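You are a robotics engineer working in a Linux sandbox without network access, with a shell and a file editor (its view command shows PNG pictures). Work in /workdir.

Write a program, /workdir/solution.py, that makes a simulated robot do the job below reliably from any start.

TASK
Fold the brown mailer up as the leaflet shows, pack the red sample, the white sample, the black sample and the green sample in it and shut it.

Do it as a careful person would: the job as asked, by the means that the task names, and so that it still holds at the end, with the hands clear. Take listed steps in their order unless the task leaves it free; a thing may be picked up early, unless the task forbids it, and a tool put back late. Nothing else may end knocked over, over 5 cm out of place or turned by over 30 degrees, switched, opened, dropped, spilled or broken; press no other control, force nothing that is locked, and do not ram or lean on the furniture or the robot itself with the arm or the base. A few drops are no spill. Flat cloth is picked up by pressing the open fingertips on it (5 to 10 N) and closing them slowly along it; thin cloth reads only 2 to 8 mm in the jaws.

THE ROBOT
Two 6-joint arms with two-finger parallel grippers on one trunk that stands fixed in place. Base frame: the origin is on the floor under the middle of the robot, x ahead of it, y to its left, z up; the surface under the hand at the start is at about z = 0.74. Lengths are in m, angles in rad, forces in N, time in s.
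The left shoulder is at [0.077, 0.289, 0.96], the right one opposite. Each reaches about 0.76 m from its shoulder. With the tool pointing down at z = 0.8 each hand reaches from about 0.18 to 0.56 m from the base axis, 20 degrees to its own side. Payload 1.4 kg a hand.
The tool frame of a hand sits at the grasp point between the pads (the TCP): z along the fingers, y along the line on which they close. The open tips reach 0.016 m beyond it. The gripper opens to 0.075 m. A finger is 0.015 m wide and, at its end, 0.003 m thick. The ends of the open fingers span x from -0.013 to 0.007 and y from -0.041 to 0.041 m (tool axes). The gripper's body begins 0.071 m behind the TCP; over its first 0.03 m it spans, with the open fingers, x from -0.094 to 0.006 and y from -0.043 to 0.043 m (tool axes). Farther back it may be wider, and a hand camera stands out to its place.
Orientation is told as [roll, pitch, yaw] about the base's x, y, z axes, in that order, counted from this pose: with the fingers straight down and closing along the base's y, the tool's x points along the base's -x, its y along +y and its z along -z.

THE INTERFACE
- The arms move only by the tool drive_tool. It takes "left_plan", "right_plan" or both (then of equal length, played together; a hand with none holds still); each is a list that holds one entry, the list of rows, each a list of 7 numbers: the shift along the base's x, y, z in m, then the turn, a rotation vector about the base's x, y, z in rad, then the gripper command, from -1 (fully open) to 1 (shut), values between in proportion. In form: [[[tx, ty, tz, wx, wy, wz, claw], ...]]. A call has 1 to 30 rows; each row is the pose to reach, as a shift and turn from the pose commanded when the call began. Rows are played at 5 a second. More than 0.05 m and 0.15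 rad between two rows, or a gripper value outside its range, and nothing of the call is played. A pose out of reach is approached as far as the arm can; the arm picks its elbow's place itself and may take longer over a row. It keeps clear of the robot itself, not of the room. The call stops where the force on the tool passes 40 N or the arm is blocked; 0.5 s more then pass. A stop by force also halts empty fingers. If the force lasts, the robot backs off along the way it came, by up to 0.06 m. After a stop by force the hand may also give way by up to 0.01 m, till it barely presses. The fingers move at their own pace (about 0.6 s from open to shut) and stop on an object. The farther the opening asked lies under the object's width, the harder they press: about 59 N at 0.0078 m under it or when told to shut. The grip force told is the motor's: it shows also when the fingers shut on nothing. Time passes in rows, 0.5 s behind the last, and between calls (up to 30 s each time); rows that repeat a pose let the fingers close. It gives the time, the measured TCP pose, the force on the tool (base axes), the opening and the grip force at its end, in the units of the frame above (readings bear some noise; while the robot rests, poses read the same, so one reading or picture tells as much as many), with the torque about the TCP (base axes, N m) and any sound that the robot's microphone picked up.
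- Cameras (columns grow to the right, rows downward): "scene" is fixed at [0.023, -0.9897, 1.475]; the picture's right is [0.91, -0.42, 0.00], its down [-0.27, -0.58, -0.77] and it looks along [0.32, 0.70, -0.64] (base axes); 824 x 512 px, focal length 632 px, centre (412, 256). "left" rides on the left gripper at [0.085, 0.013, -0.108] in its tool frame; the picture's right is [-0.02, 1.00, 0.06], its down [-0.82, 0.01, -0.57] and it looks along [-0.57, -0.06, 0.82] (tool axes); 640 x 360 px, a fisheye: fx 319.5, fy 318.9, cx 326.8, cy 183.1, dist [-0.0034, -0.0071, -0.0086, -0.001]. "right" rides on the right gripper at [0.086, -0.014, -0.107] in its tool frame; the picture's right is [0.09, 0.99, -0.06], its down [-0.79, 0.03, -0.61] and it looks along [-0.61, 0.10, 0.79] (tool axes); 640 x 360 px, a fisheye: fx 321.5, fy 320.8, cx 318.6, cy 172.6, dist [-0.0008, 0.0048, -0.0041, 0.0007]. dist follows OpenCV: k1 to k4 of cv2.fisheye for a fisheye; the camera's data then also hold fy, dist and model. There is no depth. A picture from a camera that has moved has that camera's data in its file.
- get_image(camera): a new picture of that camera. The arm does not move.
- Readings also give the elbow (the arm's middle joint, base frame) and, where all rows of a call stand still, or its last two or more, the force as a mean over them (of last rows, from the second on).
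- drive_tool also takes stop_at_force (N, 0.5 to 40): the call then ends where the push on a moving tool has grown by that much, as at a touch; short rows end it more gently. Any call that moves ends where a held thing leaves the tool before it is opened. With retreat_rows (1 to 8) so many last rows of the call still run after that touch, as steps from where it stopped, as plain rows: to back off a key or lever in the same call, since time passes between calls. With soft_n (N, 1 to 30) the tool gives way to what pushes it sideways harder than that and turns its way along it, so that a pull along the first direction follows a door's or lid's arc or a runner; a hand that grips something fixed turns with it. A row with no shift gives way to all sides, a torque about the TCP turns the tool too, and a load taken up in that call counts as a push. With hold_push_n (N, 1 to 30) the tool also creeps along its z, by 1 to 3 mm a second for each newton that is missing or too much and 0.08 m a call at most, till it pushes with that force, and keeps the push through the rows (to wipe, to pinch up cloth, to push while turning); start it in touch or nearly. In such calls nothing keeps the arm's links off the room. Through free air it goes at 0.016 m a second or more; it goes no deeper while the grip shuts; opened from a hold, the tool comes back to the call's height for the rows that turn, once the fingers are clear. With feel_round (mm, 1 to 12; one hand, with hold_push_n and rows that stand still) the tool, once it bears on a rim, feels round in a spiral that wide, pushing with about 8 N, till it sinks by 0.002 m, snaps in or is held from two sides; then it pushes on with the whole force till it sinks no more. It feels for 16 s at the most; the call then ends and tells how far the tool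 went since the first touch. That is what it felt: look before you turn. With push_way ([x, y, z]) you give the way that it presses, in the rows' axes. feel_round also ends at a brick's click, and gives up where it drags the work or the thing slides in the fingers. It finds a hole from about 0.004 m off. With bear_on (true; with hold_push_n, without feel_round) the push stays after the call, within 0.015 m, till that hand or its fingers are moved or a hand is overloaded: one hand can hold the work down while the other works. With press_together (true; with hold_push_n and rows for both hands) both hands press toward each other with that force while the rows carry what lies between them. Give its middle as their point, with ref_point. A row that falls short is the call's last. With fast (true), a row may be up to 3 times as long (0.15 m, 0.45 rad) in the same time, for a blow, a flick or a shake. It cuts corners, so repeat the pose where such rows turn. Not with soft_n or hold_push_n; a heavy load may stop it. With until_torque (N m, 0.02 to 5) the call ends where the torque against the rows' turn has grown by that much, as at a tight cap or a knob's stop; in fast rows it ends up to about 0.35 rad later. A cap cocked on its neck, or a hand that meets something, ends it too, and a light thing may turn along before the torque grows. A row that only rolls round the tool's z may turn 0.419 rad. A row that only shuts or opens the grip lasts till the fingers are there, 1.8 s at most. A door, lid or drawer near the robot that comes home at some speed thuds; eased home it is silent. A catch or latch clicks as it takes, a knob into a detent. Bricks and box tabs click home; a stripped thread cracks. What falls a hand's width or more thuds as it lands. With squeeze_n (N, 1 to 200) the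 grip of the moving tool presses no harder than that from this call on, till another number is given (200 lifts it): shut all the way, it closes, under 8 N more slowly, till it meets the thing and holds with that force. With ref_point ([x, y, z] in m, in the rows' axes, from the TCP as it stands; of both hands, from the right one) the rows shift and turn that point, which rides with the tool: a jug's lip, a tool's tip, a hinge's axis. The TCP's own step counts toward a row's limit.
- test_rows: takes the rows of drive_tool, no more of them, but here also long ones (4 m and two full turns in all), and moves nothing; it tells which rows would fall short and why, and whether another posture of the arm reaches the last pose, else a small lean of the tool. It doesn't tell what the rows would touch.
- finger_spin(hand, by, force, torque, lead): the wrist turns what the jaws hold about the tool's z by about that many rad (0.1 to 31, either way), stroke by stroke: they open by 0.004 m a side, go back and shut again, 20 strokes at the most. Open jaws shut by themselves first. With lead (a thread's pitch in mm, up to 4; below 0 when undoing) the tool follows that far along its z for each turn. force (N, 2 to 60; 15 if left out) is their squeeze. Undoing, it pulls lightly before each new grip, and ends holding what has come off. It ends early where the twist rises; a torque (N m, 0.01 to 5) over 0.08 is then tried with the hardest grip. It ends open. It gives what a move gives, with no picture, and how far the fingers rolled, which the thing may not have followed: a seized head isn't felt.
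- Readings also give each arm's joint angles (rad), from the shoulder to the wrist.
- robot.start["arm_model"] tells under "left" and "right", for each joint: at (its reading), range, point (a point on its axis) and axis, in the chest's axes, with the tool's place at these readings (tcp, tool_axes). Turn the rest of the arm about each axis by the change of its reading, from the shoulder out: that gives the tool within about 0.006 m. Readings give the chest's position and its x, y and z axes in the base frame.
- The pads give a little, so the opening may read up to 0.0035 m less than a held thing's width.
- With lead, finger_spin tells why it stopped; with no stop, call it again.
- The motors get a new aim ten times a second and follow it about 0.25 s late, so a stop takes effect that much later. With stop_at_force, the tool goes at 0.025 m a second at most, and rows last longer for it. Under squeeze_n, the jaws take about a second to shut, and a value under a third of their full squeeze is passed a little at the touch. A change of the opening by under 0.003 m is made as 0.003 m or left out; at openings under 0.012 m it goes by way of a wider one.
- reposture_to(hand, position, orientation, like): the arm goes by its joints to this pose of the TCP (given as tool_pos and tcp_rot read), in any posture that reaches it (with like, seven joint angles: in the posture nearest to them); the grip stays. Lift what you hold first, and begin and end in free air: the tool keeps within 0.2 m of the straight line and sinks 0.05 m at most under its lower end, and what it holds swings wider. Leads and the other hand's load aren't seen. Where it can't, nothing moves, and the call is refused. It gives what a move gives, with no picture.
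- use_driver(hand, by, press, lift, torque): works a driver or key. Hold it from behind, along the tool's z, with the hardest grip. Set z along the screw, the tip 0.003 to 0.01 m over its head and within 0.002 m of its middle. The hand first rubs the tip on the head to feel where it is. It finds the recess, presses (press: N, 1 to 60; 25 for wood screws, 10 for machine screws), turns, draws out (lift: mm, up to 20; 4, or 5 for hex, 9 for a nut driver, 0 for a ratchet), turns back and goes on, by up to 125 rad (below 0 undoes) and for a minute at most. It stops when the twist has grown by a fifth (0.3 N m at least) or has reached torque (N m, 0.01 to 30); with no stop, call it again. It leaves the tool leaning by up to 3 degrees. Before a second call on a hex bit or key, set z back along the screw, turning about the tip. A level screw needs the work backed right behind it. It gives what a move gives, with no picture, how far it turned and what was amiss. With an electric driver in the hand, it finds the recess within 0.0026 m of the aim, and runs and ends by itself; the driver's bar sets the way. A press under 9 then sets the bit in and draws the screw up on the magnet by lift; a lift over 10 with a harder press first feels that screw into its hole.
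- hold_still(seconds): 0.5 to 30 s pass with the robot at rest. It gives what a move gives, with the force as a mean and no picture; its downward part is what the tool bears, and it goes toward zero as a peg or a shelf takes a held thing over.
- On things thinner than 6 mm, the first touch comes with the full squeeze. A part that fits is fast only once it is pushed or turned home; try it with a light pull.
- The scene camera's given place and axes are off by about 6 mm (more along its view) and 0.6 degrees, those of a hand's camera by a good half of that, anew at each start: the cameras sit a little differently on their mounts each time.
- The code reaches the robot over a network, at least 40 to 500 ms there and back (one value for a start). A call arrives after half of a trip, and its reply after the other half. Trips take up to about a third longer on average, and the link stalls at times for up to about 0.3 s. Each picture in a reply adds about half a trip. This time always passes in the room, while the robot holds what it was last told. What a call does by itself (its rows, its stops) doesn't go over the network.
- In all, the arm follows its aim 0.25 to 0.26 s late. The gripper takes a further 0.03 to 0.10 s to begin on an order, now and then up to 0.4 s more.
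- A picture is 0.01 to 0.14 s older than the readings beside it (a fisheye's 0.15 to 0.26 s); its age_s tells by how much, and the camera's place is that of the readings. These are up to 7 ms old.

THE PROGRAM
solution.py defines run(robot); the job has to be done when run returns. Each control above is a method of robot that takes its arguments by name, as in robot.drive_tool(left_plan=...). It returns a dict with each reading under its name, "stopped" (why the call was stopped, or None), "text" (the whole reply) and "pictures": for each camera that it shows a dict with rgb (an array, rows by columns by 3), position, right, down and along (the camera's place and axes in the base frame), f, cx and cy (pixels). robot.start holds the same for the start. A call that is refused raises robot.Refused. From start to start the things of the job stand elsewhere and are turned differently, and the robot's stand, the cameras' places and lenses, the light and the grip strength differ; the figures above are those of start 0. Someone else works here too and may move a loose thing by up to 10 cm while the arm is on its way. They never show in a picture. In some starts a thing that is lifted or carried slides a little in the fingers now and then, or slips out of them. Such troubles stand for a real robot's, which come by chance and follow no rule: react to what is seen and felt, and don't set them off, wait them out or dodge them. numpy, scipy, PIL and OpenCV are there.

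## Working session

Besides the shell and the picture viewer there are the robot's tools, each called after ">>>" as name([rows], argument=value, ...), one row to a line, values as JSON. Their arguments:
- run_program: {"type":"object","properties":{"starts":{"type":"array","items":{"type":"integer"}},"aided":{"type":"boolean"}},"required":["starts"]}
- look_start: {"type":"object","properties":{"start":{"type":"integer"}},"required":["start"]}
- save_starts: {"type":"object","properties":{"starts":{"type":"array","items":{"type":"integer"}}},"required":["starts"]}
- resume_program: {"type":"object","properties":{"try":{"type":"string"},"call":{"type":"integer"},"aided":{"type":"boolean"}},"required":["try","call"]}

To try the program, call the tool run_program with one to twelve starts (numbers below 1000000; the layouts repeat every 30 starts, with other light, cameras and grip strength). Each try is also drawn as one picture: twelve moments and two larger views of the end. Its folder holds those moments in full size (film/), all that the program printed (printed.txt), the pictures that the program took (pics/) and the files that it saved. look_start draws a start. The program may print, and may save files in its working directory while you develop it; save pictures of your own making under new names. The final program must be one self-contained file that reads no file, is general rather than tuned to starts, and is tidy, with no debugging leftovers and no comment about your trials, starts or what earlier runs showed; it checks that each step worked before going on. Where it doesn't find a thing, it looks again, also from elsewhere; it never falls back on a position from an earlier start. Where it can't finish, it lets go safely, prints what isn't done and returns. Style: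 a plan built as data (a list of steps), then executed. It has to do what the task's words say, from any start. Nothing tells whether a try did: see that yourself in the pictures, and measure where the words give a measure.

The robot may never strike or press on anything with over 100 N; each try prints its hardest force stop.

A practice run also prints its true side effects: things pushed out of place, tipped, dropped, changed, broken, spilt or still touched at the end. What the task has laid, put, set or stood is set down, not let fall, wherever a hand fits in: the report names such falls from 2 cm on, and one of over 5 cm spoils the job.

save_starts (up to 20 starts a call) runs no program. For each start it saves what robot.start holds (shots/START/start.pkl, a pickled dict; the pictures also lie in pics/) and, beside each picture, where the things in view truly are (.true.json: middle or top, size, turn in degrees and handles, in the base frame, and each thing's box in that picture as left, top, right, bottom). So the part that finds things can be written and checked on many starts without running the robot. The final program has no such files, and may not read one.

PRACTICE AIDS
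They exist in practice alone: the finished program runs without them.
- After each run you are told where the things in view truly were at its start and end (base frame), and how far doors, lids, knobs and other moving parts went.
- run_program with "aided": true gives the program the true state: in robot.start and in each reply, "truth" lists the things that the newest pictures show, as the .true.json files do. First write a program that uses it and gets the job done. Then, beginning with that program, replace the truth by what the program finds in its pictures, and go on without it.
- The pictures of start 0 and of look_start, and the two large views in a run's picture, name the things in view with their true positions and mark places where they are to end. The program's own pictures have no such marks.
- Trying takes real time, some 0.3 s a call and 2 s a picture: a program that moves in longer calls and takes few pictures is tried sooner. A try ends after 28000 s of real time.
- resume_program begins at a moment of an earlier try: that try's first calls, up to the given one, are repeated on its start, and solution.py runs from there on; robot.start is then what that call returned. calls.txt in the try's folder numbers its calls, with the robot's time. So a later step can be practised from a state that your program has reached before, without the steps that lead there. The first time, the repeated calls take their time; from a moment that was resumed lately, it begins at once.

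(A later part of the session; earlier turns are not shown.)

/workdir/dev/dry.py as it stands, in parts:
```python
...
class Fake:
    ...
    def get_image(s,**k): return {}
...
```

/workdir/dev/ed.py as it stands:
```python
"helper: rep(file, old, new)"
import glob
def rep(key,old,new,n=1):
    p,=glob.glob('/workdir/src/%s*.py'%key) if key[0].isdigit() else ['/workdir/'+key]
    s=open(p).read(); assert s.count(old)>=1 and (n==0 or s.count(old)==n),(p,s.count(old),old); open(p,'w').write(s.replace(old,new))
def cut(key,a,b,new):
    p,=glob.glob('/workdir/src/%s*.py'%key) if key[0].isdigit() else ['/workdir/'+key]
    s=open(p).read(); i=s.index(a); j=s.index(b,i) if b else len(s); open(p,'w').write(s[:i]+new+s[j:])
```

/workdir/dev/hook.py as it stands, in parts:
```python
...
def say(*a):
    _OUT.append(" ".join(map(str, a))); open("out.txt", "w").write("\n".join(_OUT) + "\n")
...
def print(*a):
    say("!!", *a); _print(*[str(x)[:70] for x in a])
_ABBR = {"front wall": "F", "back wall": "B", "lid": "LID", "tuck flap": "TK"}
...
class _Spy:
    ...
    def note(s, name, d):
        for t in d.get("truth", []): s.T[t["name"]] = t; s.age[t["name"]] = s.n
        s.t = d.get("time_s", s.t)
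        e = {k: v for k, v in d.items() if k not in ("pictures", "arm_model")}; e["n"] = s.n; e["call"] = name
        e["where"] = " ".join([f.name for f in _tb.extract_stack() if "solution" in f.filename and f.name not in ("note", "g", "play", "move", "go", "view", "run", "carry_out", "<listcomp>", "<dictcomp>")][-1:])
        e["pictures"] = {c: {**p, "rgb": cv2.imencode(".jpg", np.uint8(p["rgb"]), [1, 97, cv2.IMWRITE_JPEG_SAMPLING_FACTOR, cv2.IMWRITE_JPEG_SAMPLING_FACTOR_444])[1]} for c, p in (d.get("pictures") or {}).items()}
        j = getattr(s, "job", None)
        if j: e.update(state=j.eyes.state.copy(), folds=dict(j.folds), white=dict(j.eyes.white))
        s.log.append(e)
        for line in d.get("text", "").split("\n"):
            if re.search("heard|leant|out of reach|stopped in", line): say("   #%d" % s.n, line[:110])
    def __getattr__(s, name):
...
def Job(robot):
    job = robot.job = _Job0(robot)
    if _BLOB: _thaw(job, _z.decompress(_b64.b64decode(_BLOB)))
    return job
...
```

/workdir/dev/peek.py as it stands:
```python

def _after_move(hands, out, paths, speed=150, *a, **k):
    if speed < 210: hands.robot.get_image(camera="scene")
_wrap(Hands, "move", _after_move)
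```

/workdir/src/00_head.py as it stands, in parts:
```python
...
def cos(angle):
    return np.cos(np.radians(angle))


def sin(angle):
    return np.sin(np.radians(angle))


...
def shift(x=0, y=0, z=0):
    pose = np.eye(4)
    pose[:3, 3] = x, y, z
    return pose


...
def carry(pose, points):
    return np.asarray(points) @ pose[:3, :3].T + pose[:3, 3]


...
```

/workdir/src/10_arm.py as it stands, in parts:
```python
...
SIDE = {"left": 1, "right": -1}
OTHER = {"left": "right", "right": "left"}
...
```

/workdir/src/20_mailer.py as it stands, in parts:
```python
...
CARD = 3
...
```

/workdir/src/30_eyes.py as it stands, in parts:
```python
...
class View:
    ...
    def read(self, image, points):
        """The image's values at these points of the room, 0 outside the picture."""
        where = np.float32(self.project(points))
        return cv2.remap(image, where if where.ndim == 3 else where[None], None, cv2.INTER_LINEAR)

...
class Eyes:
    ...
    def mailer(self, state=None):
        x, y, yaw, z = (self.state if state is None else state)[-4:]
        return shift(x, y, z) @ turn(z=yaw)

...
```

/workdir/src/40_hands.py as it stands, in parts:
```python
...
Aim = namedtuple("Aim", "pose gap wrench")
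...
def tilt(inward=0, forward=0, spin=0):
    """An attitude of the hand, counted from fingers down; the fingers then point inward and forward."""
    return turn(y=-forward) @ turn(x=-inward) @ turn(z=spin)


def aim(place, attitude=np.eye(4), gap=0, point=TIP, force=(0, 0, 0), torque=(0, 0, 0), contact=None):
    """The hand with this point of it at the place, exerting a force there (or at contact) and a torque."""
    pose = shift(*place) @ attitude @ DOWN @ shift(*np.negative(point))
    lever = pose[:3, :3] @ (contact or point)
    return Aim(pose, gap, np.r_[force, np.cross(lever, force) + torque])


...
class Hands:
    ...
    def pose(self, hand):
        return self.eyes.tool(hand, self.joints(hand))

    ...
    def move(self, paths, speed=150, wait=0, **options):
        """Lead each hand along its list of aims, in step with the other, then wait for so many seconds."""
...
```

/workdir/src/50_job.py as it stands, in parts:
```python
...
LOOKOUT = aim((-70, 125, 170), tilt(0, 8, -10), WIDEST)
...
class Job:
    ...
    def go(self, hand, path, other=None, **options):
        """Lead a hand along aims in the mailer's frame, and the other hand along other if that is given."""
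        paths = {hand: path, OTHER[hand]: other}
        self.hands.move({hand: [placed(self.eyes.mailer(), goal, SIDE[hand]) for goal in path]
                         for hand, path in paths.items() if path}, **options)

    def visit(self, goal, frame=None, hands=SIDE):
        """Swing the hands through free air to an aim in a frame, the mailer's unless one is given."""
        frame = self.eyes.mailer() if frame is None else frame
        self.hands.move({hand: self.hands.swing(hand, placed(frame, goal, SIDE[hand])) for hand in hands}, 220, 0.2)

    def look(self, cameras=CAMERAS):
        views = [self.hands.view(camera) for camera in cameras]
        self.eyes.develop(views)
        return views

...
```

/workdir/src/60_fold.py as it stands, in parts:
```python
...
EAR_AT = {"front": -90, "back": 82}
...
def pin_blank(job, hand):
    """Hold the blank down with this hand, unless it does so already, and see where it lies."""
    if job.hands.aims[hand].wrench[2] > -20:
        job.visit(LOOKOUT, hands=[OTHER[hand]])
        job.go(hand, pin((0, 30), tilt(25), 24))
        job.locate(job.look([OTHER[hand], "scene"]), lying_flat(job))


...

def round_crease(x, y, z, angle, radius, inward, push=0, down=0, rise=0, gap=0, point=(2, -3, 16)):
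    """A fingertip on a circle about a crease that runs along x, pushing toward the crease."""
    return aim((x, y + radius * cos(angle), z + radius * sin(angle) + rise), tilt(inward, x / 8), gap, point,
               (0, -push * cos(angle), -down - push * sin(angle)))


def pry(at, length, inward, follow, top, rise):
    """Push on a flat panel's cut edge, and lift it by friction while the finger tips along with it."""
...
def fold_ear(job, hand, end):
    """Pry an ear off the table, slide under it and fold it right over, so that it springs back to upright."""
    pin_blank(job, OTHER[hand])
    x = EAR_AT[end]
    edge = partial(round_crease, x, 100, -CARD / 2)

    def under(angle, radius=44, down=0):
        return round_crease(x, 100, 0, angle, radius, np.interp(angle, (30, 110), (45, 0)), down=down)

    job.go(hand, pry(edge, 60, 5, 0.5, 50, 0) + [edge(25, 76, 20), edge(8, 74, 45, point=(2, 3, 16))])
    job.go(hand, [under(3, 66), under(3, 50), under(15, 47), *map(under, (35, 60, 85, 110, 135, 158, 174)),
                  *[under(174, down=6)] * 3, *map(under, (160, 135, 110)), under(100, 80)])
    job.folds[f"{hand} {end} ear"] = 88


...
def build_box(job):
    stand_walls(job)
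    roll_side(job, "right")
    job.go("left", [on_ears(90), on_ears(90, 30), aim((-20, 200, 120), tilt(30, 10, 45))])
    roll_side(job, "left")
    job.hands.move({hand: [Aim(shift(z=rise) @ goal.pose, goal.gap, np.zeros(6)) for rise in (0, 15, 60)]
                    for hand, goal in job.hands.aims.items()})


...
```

```bash
cd /workdir && dev/tr 052_start7 131 146; dev/tr 052_start8 64 82; dev/pics 052_start7 138-141; grep -n "def pry" -A22 dev/prim.py; grep -n "def ear" -A14 dev/prim.py; grep -n "def pin" -A8 dev/prim.py
```

```text
132 visit  |
133 pin_blank R 1,-35,-2 g0 F-1,1,23  |
137 fold_ear L -90,172,15 g0  |
138 fold_ear L -91,172,11 g0  |
140 fold_ear L -91,157,5 g0 R -2,-28,7 g0 stopped in row 4 (left hand): the force on the tool passed its limit a |
141 let_go R 1,-33,4 g0  |
143 let_go L -85,191,114 g20 R 1,-55,106 g20  | M(394,-3,746,4,0)
145 visit L -70,126,167 g75 R -68,-132,161 g75  |
146 visit  |

65 visit  |
66 pin_blank R -2,-34,-3 g0 F-2,1,24  |
70 fold_ear L -90,172,14 g0  |
71 fold_ear L -90,172,9 g0  |
73 fold_ear L -91,92,79 g0 F4,-2,0  |
75 visit L -70,125,169 g75  |
78 let_go R 0,-32,3 g0  |
80 let_go L -76,124,214 g75 R -5,-53,113 g20  | M(392,-2,748,0,0)
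82 visit L -71,124,170 g75 R -71,-125,169 g75  |
7:def pry(b,h,x,y0,r,top=50,F=6,g=0,rise=0):
8-    A=lambda *a,**k: arc(x,y0,-1.5,*a,**k)
9-    b.go(**{h:[A(0,r+7,5,dz=30),A(0,r+7,5,dz=6),A(0,r+6,5,Fz=-2),A(0,r+6,5,Fz=-2),A(0,r,5,F,-2.5),A(0,r,5,F,-2.5),A(0,r,5,F,-1),A(2,r,5,F)]+[A(a,r,5-.5*a,F,dz=rise*min(1,a/30)) for a in np.linspace(7,top,5)]
10-       +[A(top,r+12,5-.5*top,dz=rise),A(top/2,r+16,20,g=g),A(8,r+14,45,g=g,pt=(2,g/2+3,16))]},tag='pry')
11-def ear(b,h,x):
12-    pry(b,h,x,100,60)
13-    A=lambda a,r=44,**k: arc(x,100,0,a,r,np.interp(a,[30,110],[45,0]),**k)
14-    b.go(**{h:[A(3,66),A(3,50),A(15,47)]+[A(a) for a in (35,60,85,110,135,158,174)]+[A(174,Fz=-6)]*3+[A(a) for a in (160,135,110)]+[W(x,100,46,fwd=12*(x>50)),W(x,168,45,fwd=12*(x>50))]},tag='ear')
15-def chain(a,d,r,x=0,t=None,lean=25,**k):
16-    y=103.2+63*cs(a)+6.9*cs((a+d)/2)+r*cs(d); z=63*sn(a)+6.9*sn((a+d)/2)+r*sn(d)
17-    return W(x,y,z,R=Rx(-rad(90-d if t is None else t))@Ry(-rad(lean))@R0,**k)
18-def curl(b,h,x=-15):
19-    pry(b,h,x,168,66,68,g=24,rise=9); lo=dict(g=24,pt=(2,12,16))
20-    b.go(**{h:[W(x,240,1,48,**lo),W(x,226,1,48,**lo),chain(0,15,50,x,48,5,**lo),chain(0,40,48,x,lean=15,**lo),chain(0,40,36,x,**lo),chain(0,40,36,x,g=0)]},hold=3,tag='grip')
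21-    b.go(**{h:[chain(0,d,36,x) for d in (55,70,85,100,115,130,140)]},hold=15,tag='curl'); b.snap(0,RT=72,RI=73,RFE=88,RBE=88,LFE=88,LBE=88); b.pic('scene')
22-    b.go(**{h:[chain(a,d,36,x) for a,d in ((0,130),(0,115),(20,110),(40,110),(60,112),(80,118),(100,125))]},hold=5,tag='raise'); b.snap(0,RO=100,RT=12,RI=13)
23-    b.go(**{h:[chain(75,122,36,x),chain(50,122,36,x),chain(50,122,36,x,g=30)]},hold=2,tag='open')
24-    b.go(**{h:[chain(50,122,80,x,g=30)]},tag='off')
25:def pry2(b,h,x=-30,y0=168,r=66,top=56):
26-    A=lambda *a,**k: arc(x,y0,-1.5,*a,pt=(2,37.5,16),g=75,**k); F=6; t0=3; k=.6
27-    B=lambda a:A(a,r,t0-k*a,F,dz=8*min(1,a/30))
28-    b.go(**{h:[A(0,r+7,t0,dz=80),A(0,r+7,t0,dz=6),A(0,r+6,t0,Fz=-2),A(0,r+6,t0,Fz=-2),A(0,r,t0,F,-2.5),A(0,r,t0,F,-2.5),A(0,r,t0,F,-1),A(2,r,t0,F)]+[B(a) for a in np.linspace(7,top,5)]+[A(top,r+14,t0-k*top,dz=8),A(40,r+30,0,dz=40)]},tag='pry2')
29-def rail(a,lift=0,Fx=0,Fz=0,l=30,g=58,share=0):
30-    "slanted edge of the front finger on the front ear, wall at angle a"
31-    hh=58.2+lift; u=hh*cs(a)-l*sn(a); z=hh*sn(a)+l*cs(a); R=Rx(-rad(42))@Rz(rad(90))@R0; y=g/2+4
32-    return W(-64-u,100,z,R=R,g=g,pt=(-16,y,-3.3),at=(-16,y*(1-2*share),-3.3),F=(Fx,0,Fz))
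33-def handle(side,a,off,g=0,up=0,Fz=0,e=88,T=0):
34-    "grip on an ear: wall at a, tool leaning off+side*a, ear at e"
35-    hh,l=(42,39) if side>0 else (28,42)
36-    Q=Ry(-rad(side*a))@Rx(rad(e-90)); p=np.array([64*side,100,0])+Q@[hh*side,0,l]
37-    return W(*p,R=Q@Ry(-rad(off))@R0,g=g,pt=(0,0,4+up),F=(0,0,Fz),T=(0,-side*T,0))
38-def stroke(b,h,side,a0,l0,a1,rest,hold=10):
39-    off=l0-side*a0; H=lambda a,*x,**k: handle(side,a,off,*x,**k); K='FB'[side>0]; E=h[0].upper()+K+'E'; e=76 if side>0 else 72
40-    b.go(**{h:[handle(side,a0,off+7*(side>0),30,45),H(a0,30),H(a0),H(a0),H(a0)]}); b.snap(0,**{K:a0,E:88})
41-    b.go(**{h:[H(a0+(a1-a0)*u,e=88+(e-88)*min(1,1.5*u),T=.22,Fz=-3) for u in np.linspace(.1,1,5)]},hold=hold,tag='up'); b.snap(0,**{K:a1,E:e})
42-    if rest: b.go(**{h:[H((a1+rest)/2,e=82),H(rest),H(rest,30),H(rest,30),handle(side,rest,off+3,30,30)]},tag='rel'); b.snap(0,**{K:rest,E:88})
43-    return H
44-def push(y,z,t,lean,g=0,x=-8,F=(0,0,0)): return W(x,y,z,R=Rx(-rad(t))@Ry(-rad(lean))@R0,g=g,pt=(2,-g/2-2,15),F=F)
45-def roll(b,h):
46-    P=[push(255,60,45,10)]+[push(250,z,45,10) for z in (15,9,5,2.5,1)]+[push(236,1,45,10),push(222,1,45,10)]
47-    P+=[push(103+r*cs(a)+2*sn(a),r*sn(a)-2*cs(a),t,lean,g) for a,r,t,lean,g in ((10,108,45,10,0),(25,100,45,15,0),(45,98,40,25,0),(65,98,25,27,20),(80,102,15,27,45),(92,106,8,27,70))]
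11:def ear(b,h,x):
12-    pry(b,h,x,100,60)
13-    A=lambda a,r=44,**k: arc(x,100,0,a,r,np.interp(a,[30,110],[45,0]),**k)
14-    b.go(**{h:[A(3,66),A(3,50),A(15,47)]+[A(a) for a in (35,60,85,110,135,158,174)]+[A(174,Fz=-6)]*3+[A(a) for a in (160,135,110)]+[W(x,100,46,fwd=12*(x>50)),W(x,168,45,fwd=12*(x>50))]},tag='ear')
15-def chain(a,d,r,x=0,t=None,lean=25,**k):
16-    y=103.2+63*cs(a)+6.9*cs((a+d)/2)+r*cs(d); z=63*sn(a)+6.9*sn((a+d)/2)+r*sn(d)
17-    return W(x,y,z,R=Rx(-rad(90-d if t is None else t))@Ry(-rad(lean))@R0,**k)
18-def curl(b,h,x=-15):
19-    pry(b,h,x,168,66,68,g=24,rise=9); lo=dict(g=24,pt=(2,12,16))
20-    b.go(**{h:[W(x,240,1,48,**lo),W(x,226,1,48,**lo),chain(0,15,50,x,48,5,**lo),chain(0,40,48,x,lean=15,**lo),chain(0,40,36,x,**lo),chain(0,40,36,x,g=0)]},hold=3,tag='grip')
21-    b.go(**{h:[chain(0,d,36,x) for d in (55,70,85,100,115,130,140)]},hold=15,tag='curl'); b.snap(0,RT=72,RI=73,RFE=88,RBE=88,LFE=88,LBE=88); b.pic('scene')
22-    b.go(**{h:[chain(a,d,36,x) for a,d in ((0,130),(0,115),(20,110),(40,110),(60,112),(80,118),(100,125))]},hold=5,tag='raise'); b.snap(0,RO=100,RT=12,RI=13)
23-    b.go(**{h:[chain(75,122,36,x),chain(50,122,36,x),chain(50,122,36,x,g=30)]},hold=2,tag='open')
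24-    b.go(**{h:[chain(50,122,80,x,g=30)]},tag='off')
25-def pry2(b,h,x=-30,y0=168,r=66,top=56):
4:def pin(b,h,x=0,y=30,t=25):
5-    b.go(**{h:[W(x,y,80,t),W(x,y,8,t),W(x,y,2,t),W(x,y,2,t,F=(0,0,-24))]},tag='pin')
6-def unpin(x=0,y=30,t=25): return [W(x,y,2,t),W(x,y,80,t)]
7-def pry(b,h,x,y0,r,top=50,F=6,g=0,rise=0):
8-    A=lambda *a,**k: arc(x,y0,-1.5,*a,**k)
9-    b.go(**{h:[A(0,r+7,5,dz=30),A(0,r+7,5,dz=6),A(0,r+6,5,Fz=-2),A(0,r+6,5,Fz=-2),A(0,r,5,F,-2.5),A(0,r,5,F,-2.5),A(0,r,5,F,-1),A(2,r,5,F)]+[A(a,r,5-.5*a,F,dz=rise*min(1,a/30)) for a in np.linspace(7,top,5)]
10-       +[A(top,r+12,5-.5*top,dz=rise),A(top/2,r+16,20,g=g),A(8,r+14,45,g=g,pt=(2,g/2+3,16))]},tag='pry')
11-def ear(b,h,x):
12-    pry(b,h,x,100,60)
```

View /workdir/tmp/a.png

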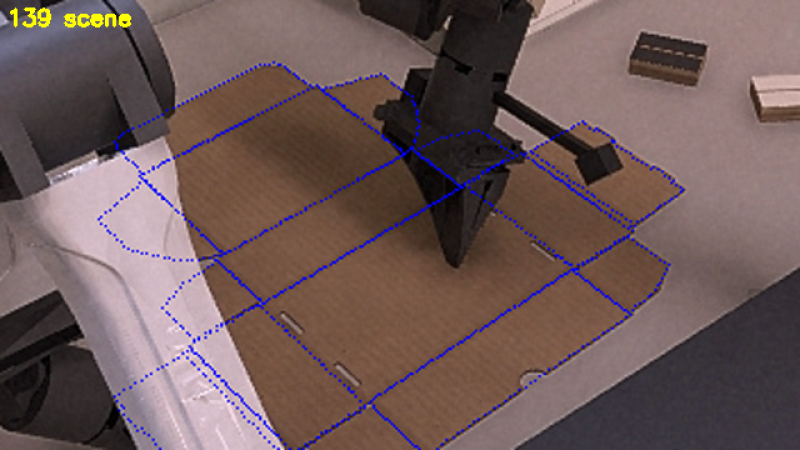

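```bash
cd /workdir && cat dev/base2.py; sed -n 1,3p dev/prim.py; grep -n "KP\|def virt" -A0 dev/kin.py; cat dev/e8.py | head -20; sed -n 1,25p dev/shape.py
```

```text
import pickle, time, cv2
R0=np.diag([-1.,1.,-1.]); KP=np.array([80,80,80,10,10,10.]); LAG=np.radians([.27,.27,.27,.3,.25,.3])
np.set_printoptions(precision=1,suppress=True,linewidth=200)
def rv(v): return Rot.from_rotvec(np.asarray(v,float)).as_matrix()
def logR(R): return Rot.from_matrix(R).as_rotvec()
rad=np.radians
def cs(a): return np.cos(rad(a))
def sn(a): return np.sin(rad(a))
def claw(w): return float(np.clip(1-2*w/0.075,-1,1))
OUTF=open('out.txt','w')
def say(*a): print(*a,file=OUTF,flush=True)
QM=np.array([0,.7,1.5,.7,0,0])
CAL={'left':(rad([.17,.12,.37,-2.41,.59,1.16]),rad([-.15,.38,-.17,-.66,-.03,-.1]),np.array([-10.69,.13,-1.18])/1000,rv(rad([.21,-.64,0]))),
     'right':(rad([.2,.3,.19,.94,.57,-3.3]),rad([-.05,.27,-.1,-.4,-.34,-.18]),np.array([4.11,2.18,-3.21])/1000,rv(rad([-.05,-.75,0])))}
def tfk(h,q):
    dq,gn,t,B=CAL[h]; b0=np.array([.06,.3*SIDE[h],.96]); p,R=fk(h,q+dq+gn*(q-QM)); return b0+B@(p-b0)+t,B@R
def tik(h,p,R):
    dq,gn,t,B=CAL[h]; b0=np.array([.06,.3*SIDE[h],.96]); q,m=ik(h,b0+B.T@(p-t-b0),B.T@R); return q-dq-gn*(q-QM),m
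SHORT={'front wall':'F','back wall':'B','lid':'LID','tuck flap':'TK','left lid wing':'LW','right lid wing':'RW'}
for s_ in ('left','right'):
    for a_,b_ in (('front ear','FE'),('back ear','BE'),('outer wall','O'),('wall top','T'),('inner wall','I')): SHORT[s_+' '+a_]=s_[0].upper()+b_
def W(x,y,z,inward=0,fwd=0,spin=0,g=0,pt=(2,0,16),F=(0,0,0),R=None,at=None,T=(0,0,0)):
    "waypoint in the mailer frame, written for the left hand (mirrored for the right)"
    if R is None: R=Ry(-rad(fwd))@Rx(-rad(inward))@Rz(rad(spin))@R0
    return ((np.array([x,y,z])-R@pt)/1000,R,g/1000,np.r_[F,np.cross(R@(pt if at is None else at)/1000,F)+T])
class Bot:
    def __init__(s,robot):
        s.r=robot; s.last=robot.start; s.log=[]; s.cmd={}; s.want={}; s.play={}; s.seen={}
        for h in SIDE: s.sync(h)
        if RESUME:
            s.cmd,s.want=[{h:[np.array(x) for x in v] for h,v in D.items()} for D in RESUME]
            for w in s.want.values():
                if len(w[3])==3: w[3]=np.r_[w[3],np.cross(w[1][:,2]*.016,w[3])]
            if type(robot).__name__=='Fake':
                s.cmd={h:[*s.tocmd(h,*w[:2],w[3]),w[2]] for h,w in s.want.items()}; robot.s=dict(s.cmd)
        s.rec('start',robot.start); s.c=np.array([.392,-.006,.748]); s.M=Rz(rad(-2)); s.frame()
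    def sync(s,h):
        g=s.cmd[h][2] if h in s.cmd else s.last[h+'_opening']*(s.last[h+'_grip_force']<5)
        s.cmd[h]=[*s.read(h),g]; s.want[h]=[*s.true(h),g,np.zeros(6)]; s.play[h]=(ik(h,*s.read(h))[0],np.zeros(6))
    def frame(s):
        T={t['name']:t for t in s.log[-1].get('truth',[])}
        if 'brown mailer' in T and T['brown mailer']['size'][2]<.01:
            m=T['brown mailer']; s.c=np.array([*m['centre'][:2],s.c[2]]); s.M=Rz(np.radians(m['yaw']+90))
    def world(s,h,w):
        m=np.diag([1,SIDE[h],1.]); return [s.c+s.M@m@w[0],s.M@m@w[1]@m,w[2],np.r_[s.M@m@w[3][:3],SIDE[h]*s.M@m@w[3][3:]]]
    def read(s,h): return np.array(s.last[h+'_tool_pos']),Rot.from_euler('xyz',s.last[h+'_tcp_rot']).as_matrix()@R0
    def true(s,h): return tfk(h,ik(h,*s.read(h))[0])
    def tocmd(s,h,p,R,F):
        q,m=tik(h,p,R); q0,lead=s.play[h]; lead=np.clip(lead+(q-q0)/rad(.5),-1,1); s.play[h]=(q,lead)
        p2,R2=fk(h,q+lead*LAG+jac(h,q).T@F/KP); m2=ik(h,p2,R2)[1]
        if min(m,m2)<0 and getattr(s,'lim',0)!=len(s.log): s.lim=len(s.log); say('LIMIT',h,p*1000,np.degrees(q),'%.2f %.2f'%(m,m2))
        p2,R2=fk(h,np.clip(q+lead*LAG+jac(h,q).T@F/KP,*LIM.T))
        return p2,R2
    def rec(s,tag,o):
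        d=dict(o); d['tag']=tag; d['cmd']={h:[np.copy(x) for x in v] for h,v in s.cmd.items()}; d['want']=dict(s.want); d['wall']=time.time(); s.log.append(d)
    def snap(s,show=0,**A):
        if type(s.r).__name__=='Fake': s.r.snap(s,A,show)
    def save(s): pickle.dump(s.log,open('log.pkl','wb'))
    def pic(s,*cams):
        for cam in cams:
            o=s.r.get_image(camera=cam); d=dict(s.last); d.update(o); s.rec('pic',d)
        say(len(s.log)-1,'pic',cams,s.ang())
    def go(s,left=None,right=None,v=0.15,w=0.65,hold=0,tag='',raw=False,**kw):
        P={h:[y if raw else s.world(h,y) for y in (x if isinstance(x,list) else [x])] for h,x in (('left',left),('right',right)) if x is not None}
        n=max(len(x) for x in P.values()); cur={h:s.want[h] for h in P}; rows={h:[] for h in P}
        for i in range(n):
            nxt={h:P[h][min(i,len(P[h])-1)] for h in P}
            m=max(1,*[int(np.ceil(max(np.linalg.norm(nxt[h][3]-cur[h][3])/6,abs(nxt[h][2]-cur[h][2])/.025,np.linalg.norm(nxt[h][0]-cur[h][0])/(v/5),np.linalg.norm(logR(nxt[h][1]@cur[h][1].T))/(w/5))-1e-6)) for h in P])
            for h in P:
                a,b=cur[h],nxt[h]; d=logR(b[1]@a[1].T)
                rows[h]+=[[a[0]+(b[0]-a[0])*k/m,rv(d*k/m)@a[1],a[2]+(b[2]-a[2])*k/m,a[3]+(b[3]-a[3])*k/m] for k in range(1,m+1)]
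            cur=nxt
        for h in P: rows[h]+=[rows[h][-1]]*hold
        C={h:[[*s.tocmd(h,p,R,F),g] for p,R,g,F in rows[h]] for h in P}; D={h:[] for h in P}
        for i in range(len(rows[h])):
            A={h:C[h][i-1] if i else s.cmd[h] for h in P}
            m=max(int(max(np.linalg.norm(C[h][i][0]-A[h][0])/.049,np.linalg.norm(logR(C[h][i][1]@A[h][1].T))/.148))+1 for h in P)
            for h in P: a,b=A[h],C[h][i]; D[h]+=[[a[0]+(b[0]-a[0])*k/m,rv(logR(b[1]@a[1].T)*k/m)@a[1],b[2]] for k in range(1,m+1)]
        for h in P: s.want[h]=rows[h][-1]
        for i in range(0,len(D[h]),30):
            plans={h+'_plan':[[[*map(float,p-s.cmd[h][0]),*map(float,logR(R@s.cmd[h][1].T)),claw(g)] for p,R,g in D[h][i:i+30]]] for h in P}
            o=s.r.drive_tool(**plans,**kw); s.last=o
            for h in P: s.cmd[h]=D[h][i:i+30][-1]
            s.rec('go '+tag,o)
            notes=[l for l in o['text'].split('\n') if l and not l.startswith(('left_','right_','chest','time','stops so')) and 'joints allow' not in l]
            if notes: say('   NOTE',notes)
            if 'left the tool' in o['text']:
                for k in SIDE: s.cmd[k]=[*s.read(k),s.cmd[k][2]]
                keep=dict(s.want)
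                for k in SIDE: s.want[k]=[*s.true(k),s.cmd[k][2],np.zeros(6)]
                return s.go(**{k:tuple(keep[k]) for k in SIDE},raw=True,tag=tag,v=v)
            if o['stopped'] or 'out of reach' in o['text']:
                say('   STOPPED',tag)
                say(s.ang()); raise SystemError
        if tag: say(len(s.log)-1,'t%.0f'%o['time_s'],tag,*[s.show(h) for h in P],s.ang())
        return o
    def ang(s):
        T={t['name']:t for t in s.log[-1].get('truth',[])}; m=T.get('brown mailer',{})
        A={SHORT[k[13:]]:round(t['now'],getattr(s,'nd',None)) for k,t in sorted(T.items()) if 'now' in t and k[13:] in SHORT}
        if m: A['@']='%s %s %s'%(m.get('centre'),m.get('yaw'),m.get('tilt'))
        out=' '.join('%s%s'%kv for kv in A.items() if s.seen.get(kv[0],0)!=kv[1]); s.seen.update(A); return out
    def show(s,h):
        pt,Rt=s.true(h); w=s.want[h]; e=s.M.T@(pt+Rt[:,2]*.016-w[0]-w[1][:,2]*.016)*1000*[1,SIDE[h],1]
        return '%s(%.0f %.0f %.0f|%.0f)'%(h[0],*e,s.last[h+'_opening']*1000)
def run(robot):
    b=Bot(robot)
    try: main(b)
    except SystemError: b.pic('scene')
    finally: b.save()
OTHER={'left':'right','right':'left'}
def arc(x,y0,z0,a,r,t=0,F=0,Fz=0,dz=0,pt=(2,-3,16),**k):
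    return W(x,y0+r*cs(a),z0+r*sn(a)+dz,t,fwd=12*(x>50),pt=pt,F=(0,-F*cs(a),Fz-F*sn(a)),**k)
def main(b):
    for h in ('left','right'):
        b.go(**{h:W(-90,168,90),OTHER[h]:W(0,90,110,10)})
        pin(b,OTHER[h]); ear(b,h,-90); ear(b,h,82); pry2(b,h)
        b.go(**{OTHER[h]:unpin(),h:W(0,200,110)})
    P=lambda z,F=0:W(-12,8,z,22,24,F=(0,0,F))
    b.go(left=[P(80),P(8),P(2),P(2,-15)],right=W(-90,120,110,g=30),tag='pin')
    stroke(b,'right',-1,0,10,40,18); stroke(b,'right',-1,18,20,68,35); stroke(b,'right',-1,35,25,89,51,40)
    stroke(b,'right',1,0,4,52,21); stroke(b,'right',1,21,3,74,33); H=stroke(b,'right',1,33,3,87,0,0)
    b.go(right=H(87,e=76,T=.22,Fz=-12),tag='press')
    b.go(left=[P(2),P(100),W(-40,100,120,30,spin=45,g=58),rail(65,28),rail(48,8)],tag='over')
    b.go(left=[rail(48),rail(50,0,2,-5),rail(60,0,1.5,-8),rail(75,0,1,-8),rail(88,0,0,-8),rail(90,0,0,-18,share=.5)],tag='both')
    b.go(right=[H(87,e=80),H(87,e=95),H(87,e=92),H(87,30,e=92),H(87,30,e=92),H(87,30,50,e=92),W(-8,200,100,20,30)],tag='free')
    roll(b,'right')
    b.go(left=[rail(90,0),rail(90,30),W(-20,200,120,30,10,45)],tag='L off')
    roll(b,'left')
    b.go(left=[top(0),top(40)],right=[top(0),top(40)],tag='off'); b.pic('scene','left','right')
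import numpy as np
from scipy.spatial import ConvexHull
from kin import *
def box(lo,hi): return np.array([[x,y,z] for x in (lo[0],hi[0]) for y in (lo[1],hi[1]) for z in (lo[2],hi[2])],float)
def cyl(a,b,r,n=10):
    a,b=np.array(a,float),np.array(b,float); d=(b-a)/np.linalg.norm(b-a); u=np.cross(d,[.3,.5,.81]); u/=np.linalg.norm(u); v=np.cross(d,u)
    ring=np.array([r*(np.cos(t)*u+np.sin(t)*v) for t in np.arange(n)*2*np.pi/n]); return np.r_[a+ring,b+ring]
PROF=[(7,16),(-2,16),(-13,0),(-33,-22),(-55,-39),(-75,-47),(-93,-50),(-94,-72)]
def hand(g):
    parts={}
    for s in (1,-1):
        for i in range(len(PROF)-2):
            V=[]
            for x,z in PROF[i+1:i+3]:
                t=3+(16-z)*0.2
                V+=[[xx,s*(g/2+tt),z] for xx in (x,7) for tt in (0,t)]
            parts['f%d%+d'%(i,s)]=np.array(V,float)
    parts['rail']=box((-94,-48,-85),(6,48,-71)); parts['cyl']=cyl((-44,0,-85),(-44,0,-196),29)
    parts['stalk']=box((-20,-10,-130),(80,10,-116)); parts['cam']=box((73,-26,-135),(100,26,-100))
    return parts
def arm(h,p,R,g):
    q,m=ik(h,p,R); _,_,P,Ax=fk(h,q,True); parts={k:p+V/1000@R.T for k,V in hand(g*1000).items()}
    parts['j5']=cyl(P[4]-Ax[4]*.03,P[4]-Ax[4]*.092,.031)
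    parts['j4']=cyl(P[3]-Ax[3]*.035,P[3]+Ax[3]*.035,.031)
    parts['fore']=cyl(P[2],P[3],.035); parts['upper']=cyl(P[1],P[2],.035)
```

```bash
cd /workdir && cat > tmp/x1.py <<'E'
def _run0(robot):
    job=Job(robot)
    def show(tag,hand):
        robot.get_image(camera="scene"); r=job.hands.reading; t=robot.T.get("brown mailer %s %s ear"%(hand,end),{})
        return "%s %s F%s a%.0f"%(tag,carry(inv(job.eyes.mailer())@job.hands.pose(hand),(2,-3*SIDE[hand],16))*(1,SIDE[hand],1),np.multiply(r[hand+"_ft_force"],(1,SIDE[hand],1)),t.get("now",-1))
    for hand in SIDE:
        for end,fw in (("front",-11),("front",0),("back",10)):
            pin_blank(job,OTHER[hand]); x=EAR_AT[end]
            if robot.T.get("brown mailer %s %s ear"%(hand,end),{}).get("now",0)>5: continue
            def at(angle, radius, inward, push=0, down=0, rise=0):
                return aim((x, 100 + radius * cos(angle), -1.5 + radius * sin(angle) + rise), tilt(inward, fw), 0, (2,-3,16),(0, -push * cos(angle), -down - push * sin(angle)))
            P=pry(at,60,5,.5,50,0); o=[]
            for tag,part in (("dn",P[:5]),("push",P[5:7]),("7",P[7:10]),("top",P[10:-1])):
                job.go(hand,part); o.append(show(tag,hand))
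            job.go(hand,P[-1:]); job.visit(LOOKOUT,hands=[hand]); job.look([hand]); say(hand,end,fw,*o,"rest",robot.T["brown mailer %s %s ear"%(hand,end)]["now"],sep="") if 0 else say(hand,end,fw," | ".join(o),"rest",robot.T["brown mailer %s %s ear"%(hand,end)]["now"])
E
dev/build from=052_start8:64 tmp/x1.py
```

```text
resume runs/052_start8 64 step 4
```

>>> resume_program(try="052_start8", call=64, aided=true)

```text
start 8: the program ran to its end; ended at 158 s after 74 calls; force stops 0; side effects: sample box is still touched; picture: runs/053_start8/film.png
truly, at the start (base frame, m): brown mailer middle [0.391, -0.007, 0.748], turned -92.0 degrees; red sample middle [0.28, 0.346, 0.756], turned 0.0 degrees; brown mailer inside top [0.395, -0.007, 0.75], turned -92.0 degrees; white sample middle [0.41, -0.377, 0.756], turned -148.0 degrees; black sample middle [0.283, -0.264, 0.756], turned 177.0 degrees; green sample middle [0.507, 0.285, 0.756], turned -67.0 degrees; brown mailer left front ear middle [0.302, 0.125, 0.748], turned to -0.0 degrees (shut 90.0, open 0.0); brown mailer right front ear middle [0.293, -0.132, 0.748], turned to -0.0 degrees (shut 90.0, open 0.0); brown mailer right outer wall middle [0.387, -0.142, 0.748], turned to 0.0 degrees (shut 90.0, open 0.0); brown mailer right wall top middle [0.386, -0.176, 0.748], turned to 0.0 degrees (shut 90.0, open 0.0); brown mailer left outer wall middle [0.396, 0.128, 0.748], turned to 0.0 degrees (shut 90.0, open 0.0); brown mailer left wall top middle [0.397, 0.163, 0.748], turned to 0.0 degrees (shut 90.0, open 0.0); brown mailer right inner wall middle [0.385, -0.211, 0.748], turned to 0.0 degrees (shut 90.0, open 0.0); brown mailer left inner wall middle [0.398, 0.197,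 0.748], turned to 0.0 degrees (shut 90.0, open 0.0); brown mailer front wall middle [0.296, -0.003, 0.748], turned to 0.0 degrees (shut 90.0, open 0.0); brown mailer right back ear middle [0.481, -0.138, 0.748], turned to 0.0 degrees (shut 90.0, open 0.0)
truly, at the end (base frame, m): brown mailer middle [0.381, -0.023, 0.748], turned -89.0 degrees; red sample middle [0.28, 0.346, 0.756], turned 0.0 degrees; brown mailer inside top [0.385, -0.023, 0.75], turned -89.0 degrees; white sample middle [0.41, -0.377, 0.756], turned -148.0 degrees; black sample middle [0.27, -0.299, 0.756], turned 176.0 degrees; green sample middle [0.507, 0.285, 0.756], turned -67.0 degrees; brown mailer left outer wall middle [0.378, 0.112, 0.748], turned to 0.0 degrees (shut 90.0, open 0.0); brown mailer back wall middle [0.476, -0.022, 0.748], turned to 0.0 degrees (shut 90.0, open 0.0); brown mailer left back ear middle [0.473, 0.106, 0.756], turned to 15.3 degrees (shut 90.0, open 0.0); brown mailer left wall top middle [0.378, 0.146, 0.748], turned to 0.0 degrees (shut 90.0, open 0.0); brown mailer front wall middle [0.286, -0.025, 0.748], turned to 0.0 degrees (shut 90.0, open 0.0); brown mailer left front ear middle [0.284, 0.102, 0.758], turned to 19.1 degrees (shut 90.0, open 0.0); brown mailer left inner wall middle [0.377, 0.181, 0.748], turned to -0.0 degrees (shut 90.0, open 0.0); brown mailer right front ear middle [0.289, -0.152, 0.758], turned to 19.0 degrees (shut 90.0, open 0.0); brown mailer left lid wing middle [0.569, 0.096, 0.748], turned to 0.0 degrees (shut 90.0, open 0.0); brown mailer lid middle [0.57, -0.02, 0.748], turned to -0.0 degrees (shut 90.0, open 0.0)
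truly, parts that move: brown mailer left front ear turns from 90 (shut) to 0 (open) degrees: -0 at the start, -0 to 47.1 on the way, 19.1 at the end; brown mailer right front ear turns from 90 (shut) to 0 (open) degrees: -0 at the start, -0 to 46.8 on the way, 19 at the end; brown mailer right outer wall turns from 90 (shut) to 0 (open) degrees: 0 at the start, 0 to 0 on the way, 0 at the end; brown mailer right wall top turns from 90 (shut) to 0 (open) degrees: 0 at the start, 0 to 0 on the way, -0 at the end; brown mailer left outer wall turns from 90 (shut) to 0 (open) degrees: 0 at the start, 0 to 0.1 on the way, 0 at the end; brown mailer left wall top turns from 90 (shut) to 0 (open) degrees: 0 at the start, 0 to 0 on the way, 0 at the end; brown mailer right inner wall turns from 90 (shut) to 0 (open) degrees: 0 at the start, 0 to 0 on the way, -0 at the end; brown mailer left inner wall turns from 90 (shut) to 0 (open) degrees: 0 at the start, 0 to 0 on the way, -0 at the end
```

```bash
cd /workdir && dev/o
```

```text
09:48
== runs/053_start8
left front -11 dn [-90.  168.   -0.6] F[-1.9  1.8  8.1] a0 | push [-89.5 155.6   0.1] F[-0.8  7.   5. ] a-0 | 7 [-91.4 155.4   5.1] F[-0.9  5.8 -0.4] a3 | top [-77.7 110.6  30.8] F[ 2.9 -0.7 -1. ] a1 rest 1.1
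left front 0 dn [-89.7 166.4  -2.3] F[-0.7  1.2  7. ] a1 | push [-88.6 155.3  -1.9] F[-0.8  6.3  3.6] a1 | 7 [-88.4 155.    5. ] F[-1.2  4.7 -0.7] a8 | top [-88.9 137.9  40.8] F[-3.2  7.4  3.6] a47 rest 19.1
left back 10 dn [ 81.3 167.4  -1. ] F[-0.2  0.2  5.1] a0 | push [ 81.4 153.2  -0.4] F[0.2 6.3 4.9] a-0 | 7 [ 81.6 153.    4.7] F[-1.   5.3 -0.2] a4 | top [ 81.6 139.1  37.8] F[-4.8  8.   2.4] a40 rest 15.4
right front -11 dn [-88.3 167.1   0.1] F[0.4 0.1 6.1] a0 | push [-86.4 156.3   0.2] F[-0.2  7.2  4.2] a-0 | 7 [-89.5 156.3   3.7] F[ 0.3  4.9 -1. ] a2 | top [-77.9 112.   31.1] F[-3.1  1.   1. ] a1 rest 0.8
right front 0 dn [-90.6 168.5  -2.2] F[ 0.7  0.9 10.6] a1 | push [-89.1 155.7  -1.5] F[1.1 5.2 2.1] a0 | 7 [-88.6 155.3   4.2] F[-0.6  4.9 -1.7] a6 | top [-88.6 137.7  41. ] F[0.9 2.8 2.1] a47 rest 19.0
right back 10 dn [ 80.3 168.9  -0.9] F[-1.   1.5  8.1] a0 | push [ 80.9 154.5   0.1] F[-1.   6.6  5.2] a-0 | 7 [ 81.1 154.3   3.4] F[-0.9  4.9  0.2] a2 | top [ 80.8 139.8  38.7] F[-2.7  5.7  2.9] a41 rest 15.8
real 121s cpu 1s
```

```bash
cd /workdir && python - <<'E'
exec(open('dev/ed.py').read())
rep('60','''def round_crease(x, y, z, angle, radius, inward, push=0, down=0, rise=0, gap=0, point=(2, -3, 16)):''','''def round_crease(x, y, z, angle, radius, inward, push=0, down=0, rise=0, lean=0, gap=0, point=(2, -3, 16)):''')
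rep('60','tilt(inward, x / 8)','tilt(inward, lean)')
cut('60','    x = EAR_AT[end]','    job.folds[f"{hand} {end} ear"] = 88','''    x = EAR_AT[end]
    edge = partial(round_crease, x, 100, -CARD / 2, lean=4 * (end == "back"))

    def under(angle, radius=44, down=0, point=(2, -3, 16)):
        return round_crease(x, 100, 0, angle, radius, np.interp(angle, (30, 110), (45, 0)), 0, down, 0, x / 8, 0, point)

    job.go(hand, pry(edge, 60, 5, 0.5, 50, 0) + [edge(25, 76, 20), under(7, 74, point=(2, 3, 16))])
    job.go(hand, [under(3, 66), under(3, 58), under(3, 50), under(15, 47), *map(under, (35, 60, 85, 110, 135, 158, 174)),
                  *[under(174, down=6)] * 3, *map(under, (160, 135, 110)), under(100, 80)])
''')
rep('50','''        frame = self.eyes.mailer() if frame is None else frame
''','''        frame = self.eyes.mailer() if frame is None else frame
        pressing = {hand: self.hands.aims[hand] for hand in hands if self.hands.aims[hand].wrench.any()}
        if pressing:
            self.hands.move({hand: [Aim(shift(z=rise) @ goal.pose, goal.gap, np.zeros(6)) for rise in (0, 5, 15, 60)]
                             for hand, goal in pressing.items()})
''')
rep('60','''    job.hands.move({hand: [Aim(shift(z=rise) @ goal.pose, goal.gap, np.zeros(6)) for rise in (0, 15, 60)]
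                    for hand, goal in job.hands.aims.items()})
''','')
rep('dev/hook.py','say("!!", *a)','say("!!", *[str(x)[:90] for x in a])')
rep('dev/hook.py','line[:110]','line[:80]')
E
python dev/dry2.py 390,72,4 374,60,0 steps=3-9; dev/build dev/peek.py
```

```text
== 390,72,4 111s 31 calls
  LIMIT fold_ear:47 -9 22 right [32 80 13 92 19 30]
== 374,60,0 111s 31 calls
```

>>> run_program(starts=[8,7], aided=true)

```text
start 8: the program ran to its end; ended at 386 s after 241 calls; force stops 1, the hardest at 40 N; side effects: none; picture: runs/054_start8/film.png
truly, at the start (base frame, m): brown mailer middle [0.391, -0.007, 0.748], turned -92.0 degrees; red sample middle [0.28, 0.346, 0.756], turned 0.0 degrees; brown mailer inside top [0.395, -0.007, 0.75], turned -92.0 degrees; white sample middle [0.41, -0.377, 0.756], turned -148.0 degrees; black sample middle [0.283, -0.264, 0.756], turned 177.0 degrees; green sample middle [0.507, 0.285, 0.756], turned -67.0 degrees; brown mailer left front ear middle [0.302, 0.125, 0.748], turned to -0.0 degrees (shut 90.0, open 0.0); brown mailer right front ear middle [0.293, -0.132, 0.748], turned to -0.0 degrees (shut 90.0, open 0.0); brown mailer right outer wall middle [0.387, -0.142, 0.748], turned to 0.0 degrees (shut 90.0, open 0.0); brown mailer right wall top middle [0.386, -0.176, 0.748], turned to 0.0 degrees (shut 90.0, open 0.0); brown mailer left outer wall middle [0.396, 0.128, 0.748], turned to 0.0 degrees (shut 90.0, open 0.0); brown mailer left wall top middle [0.397, 0.163, 0.748], turned to 0.0 degrees (shut 90.0, open 0.0); brown mailer right inner wall middle [0.385, -0.211, 0.748], turned to 0.0 degrees (shut 90.0, open 0.0); brown mailer left inner wall middle [0.398, 0.197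, 0.748], turned to 0.0 degrees (shut 90.0, open 0.0); brown mailer front wall middle [0.296, -0.003, 0.748], turned to 0.0 degrees (shut 90.0, open 0.0); brown mailer right back ear middle [0.481, -0.138, 0.748], turned to 0.0 degrees (shut 90.0, open 0.0)
truly, at the end (base frame, m): brown mailer middle [0.377, 0.017, 0.748], turned -84.0 degrees; red sample middle [0.28, 0.346, 0.756], turned 0.0 degrees; brown mailer inside top [0.381, 0.018, 0.75], turned -84.0 degrees; white sample middle [0.41, -0.377, 0.756], turned -148.0 degrees; black sample middle [0.267, -0.299, 0.756], turned 176.0 degrees; green sample middle [0.507, 0.285, 0.756], turned -67.0 degrees; brown mailer left wall top middle [0.366, 0.117, 0.812], turned to 82.1 degrees (shut 90.0, open 0.0); brown mailer right wall top middle [0.388, -0.082, 0.811], turned to 93.6 degrees (shut 90.0, open 0.0); brown mailer left front ear middle [0.331, 0.113, 0.779], turned to 89.6 degrees (shut 90.0, open 0.0); brown mailer left lid wing middle [0.458, 0.142, 0.868], turned to 0.0 degrees (shut 90.0, open 0.0); brown mailer right front ear middle [0.353, -0.086, 0.779], turned to 89.6 degrees (shut 90.0, open 0.0); brown mailer left inner wall middle [0.367, 0.113, 0.781], turned to 97.2 degrees (shut 90.0, open 0.0); brown mailer left outer wall middle [0.366, 0.12, 0.78], turned to 89.6 degrees (shut 90.0, open 0.0); brown mailer right outer wall middle [0.388, -0.086, 0.78], turned to 89.6 degrees (shut 90.0, open 0.0); brown mailer right inner wall middle [0.387, -0.078, 0.78], turned to 85.7 degrees (shut 90.0, open 0.0); brown mailer left back ear middle [0.402, 0.121, 0.779], turned to 89.6 degrees (shut 90.0, open 0.0)
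truly, parts that move: brown mailer left front ear turns from 90 (shut) to 0 (open) degrees: -0 at the start, -0 to 92.3 on the way, 89.6 at the end; brown mailer right front ear turns from 90 (shut) to 0 (open) degrees: -0 at the start, -0 to 89.9 on the way, 89.6 at the end; brown mailer right outer wall turns from 90 (shut) to 0 (open) degrees: 0 at the start, 0 to 90.4 on the way, 89.6 at the end; brown mailer right wall top turns from 90 (shut) to 0 (open) degrees: 0 at the start, 0 to 98.9 on the way, 93.6 at the end; brown mailer left outer wall turns from 90 (shut) to 0 (open) degrees: 0 at the start, 0 to 90.4 on the way, 89.6 at the end; brown mailer left wall top turns from 90 (shut) to 0 (open) degrees: 0 at the start, 0 to 98 on the way, 82.1 at the end; brown mailer right inner wall turns from 90 (shut) to 0 (open) degrees: 0 at the start, 0 to 110 on the way, 85.7 at the end; brown mailer left inner wall turns from 90 (shut) to 0 (open) degrees: 0 at the start, 0 to 110.1 on the way, 97.2 at the end
curl the left side: it does not look done
curl the right side: it does not look done
build the box: stopped in row 10 (left hand): the force on the tool pa
build the box: the back ear is not in the fingers
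build the box: the back ear is not in the fingers
Not done: build the box; set the box straight; pack the red sample; pack the whi

start 7: the program ran to its end; ended at 477 s after 291 calls; force stops 1, the hardest at 40 N; side effects: sample box is still touched; sample box right inner is still touched; picture: runs/054_start7/film.png
truly, at the start (base frame, m): brown mailer middle [0.419, -0.027, 0.746], turned 30.0 degrees; red sample middle [0.522, 0.307, 0.754], turned 15.0 degrees; brown mailer inside top [0.417, -0.024, 0.748], turned 30.0 degrees; white sample middle [0.377, -0.329, 0.754], turned -123.0 degrees; black sample middle [0.479, -0.343, 0.754], turned 32.0 degrees; green sample middle [0.321, 0.362, 0.754], turned 27.0 degrees; brown mailer lid middle [0.325, 0.137, 0.746], turned to -0.0 degrees (shut 90.0, open 0.0); brown mailer back wall middle [0.371, 0.056, 0.746], turned to -0.0 degrees (shut 90.0, open 0.0); brown mailer left lid wing middle [0.224, 0.081, 0.746], turned to 0.0 degrees (shut 90.0, open 0.0); brown mailer tuck flap middle [0.28, 0.216, 0.746], turned to -0.0 degrees (shut 90.0, open 0.0); brown mailer left back ear middle [0.261, -0.009, 0.746], turned to 0.0 degrees (shut 90.0, open 0.0); brown mailer right lid wing middle [0.424, 0.196, 0.746], turned to 0.0 degrees (shut 90.0, open 0.0); brown mailer right back ear middle [0.484, 0.119, 0.746], turned to 0.0 degrees (shut 90.0, open 0.0); brown mailer left outer wall middle [0.302, -0.094, 0.746], turned to 0.0 degrees (shut 90.0, open 0.0); brown mailer left wall top middle [0.272, -0.112, 0.746], turned to 0.0 degrees (shut 90.0, open 0.0); brown mailer right outer wall middle [0.536, 0.04, 0.746], turned to 0.0 degrees (shut 90.0, open 0.0)
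truly, at the end (base frame, m): brown mailer middle [0.413, 0.035, 0.746], turned -86.0 degrees; red sample middle [0.458, 0.375, 0.754], turned 16.0 degrees; brown mailer inside top [0.417, 0.035, 0.748], turned -86.0 degrees; white sample middle [0.367, -0.391, 0.754], turned -124.0 degrees; black sample middle [0.479, -0.343, 0.754], turned 32.0 degrees; green sample middle [0.321, 0.362, 0.754], turned 27.0 degrees; brown mailer right inner wall middle [0.419, -0.042, 0.821], turned to 3.6 degrees (shut 90.0, open 0.0); brown mailer front wall middle [0.331, 0.029, 0.771], turned to 52.4 degrees (shut 90.0, open 0.0); brown mailer right wall top middle [0.422, -0.075, 0.81], turned to 76.3 degrees (shut 90.0, open 0.0); brown mailer right back ear middle [0.493, -0.054, 0.787], turned to 100.5 degrees (shut 90.0, open 0.0); brown mailer right outer wall middle [0.421, -0.073, 0.778], turned to 80.8 degrees (shut 90.0, open 0.0); brown mailer right front ear middle [0.36, -0.061, 0.787], turned to 106.0 degrees (shut 90.0, open 0.0); brown mailer left front ear middle [0.346, 0.131, 0.788], turned to 88.5 degrees (shut 90.0, open 0.0); brown mailer back wall middle [0.503, 0.042, 0.764], turned to 34.3 degrees (shut 90.0, open 0.0); brown mailer right lid wing middle [0.591, -0.068, 0.817], turned to 0.1 degrees (shut 90.0, open 0.0); brown mailer left outer wall middle [0.403, 0.17, 0.746], turned to 0.0 degrees (shut 90.0, open 0.0)
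truly, parts that move: brown mailer lid turns from 90 (shut) to 0 (open) degrees: -0 at the start, -0 to -0 on the way, -0 at the end; brown mailer back wall turns from 90 (shut) to 0 (open) degrees: -0 at the start, -0 to 87.1 on the way, 34.3 at the end; brown mailer left lid wing turns from 90 (shut) to 0 (open) degrees: 0 at the start, 0 to 0.1 on the way, 0.1 at the end; brown mailer tuck flap turns from 90 (shut) to 0 (open) degrees: -0 at the start, -0 to 0.1 on the way, 0.1 at the end; brown mailer left back ear turns from 90 (shut) to 0 (open) degrees: 0 at the start, 0 to 89.5 on the way, 88.1 at the end; brown mailer right lid wing turns from 90 (shut) to 0 (open) degrees: 0 at the start, 0 to 0.1 on the way, 0.1 at the end; brown mailer right back ear turns from 90 (shut) to 0 (open) degrees: 0 at the start, 0 to 170 on the way, 100.5 at the end; brown mailer left outer wall turns from 90 (shut) to 0 (open) degrees: 0 at the start, 0 to 2.4 on the way, 0 at the end
fold the right back ear: stopped in row 16 (right hand): the force on 
build the box: it does not look done
build the box: the back ear is not in the fingers
```

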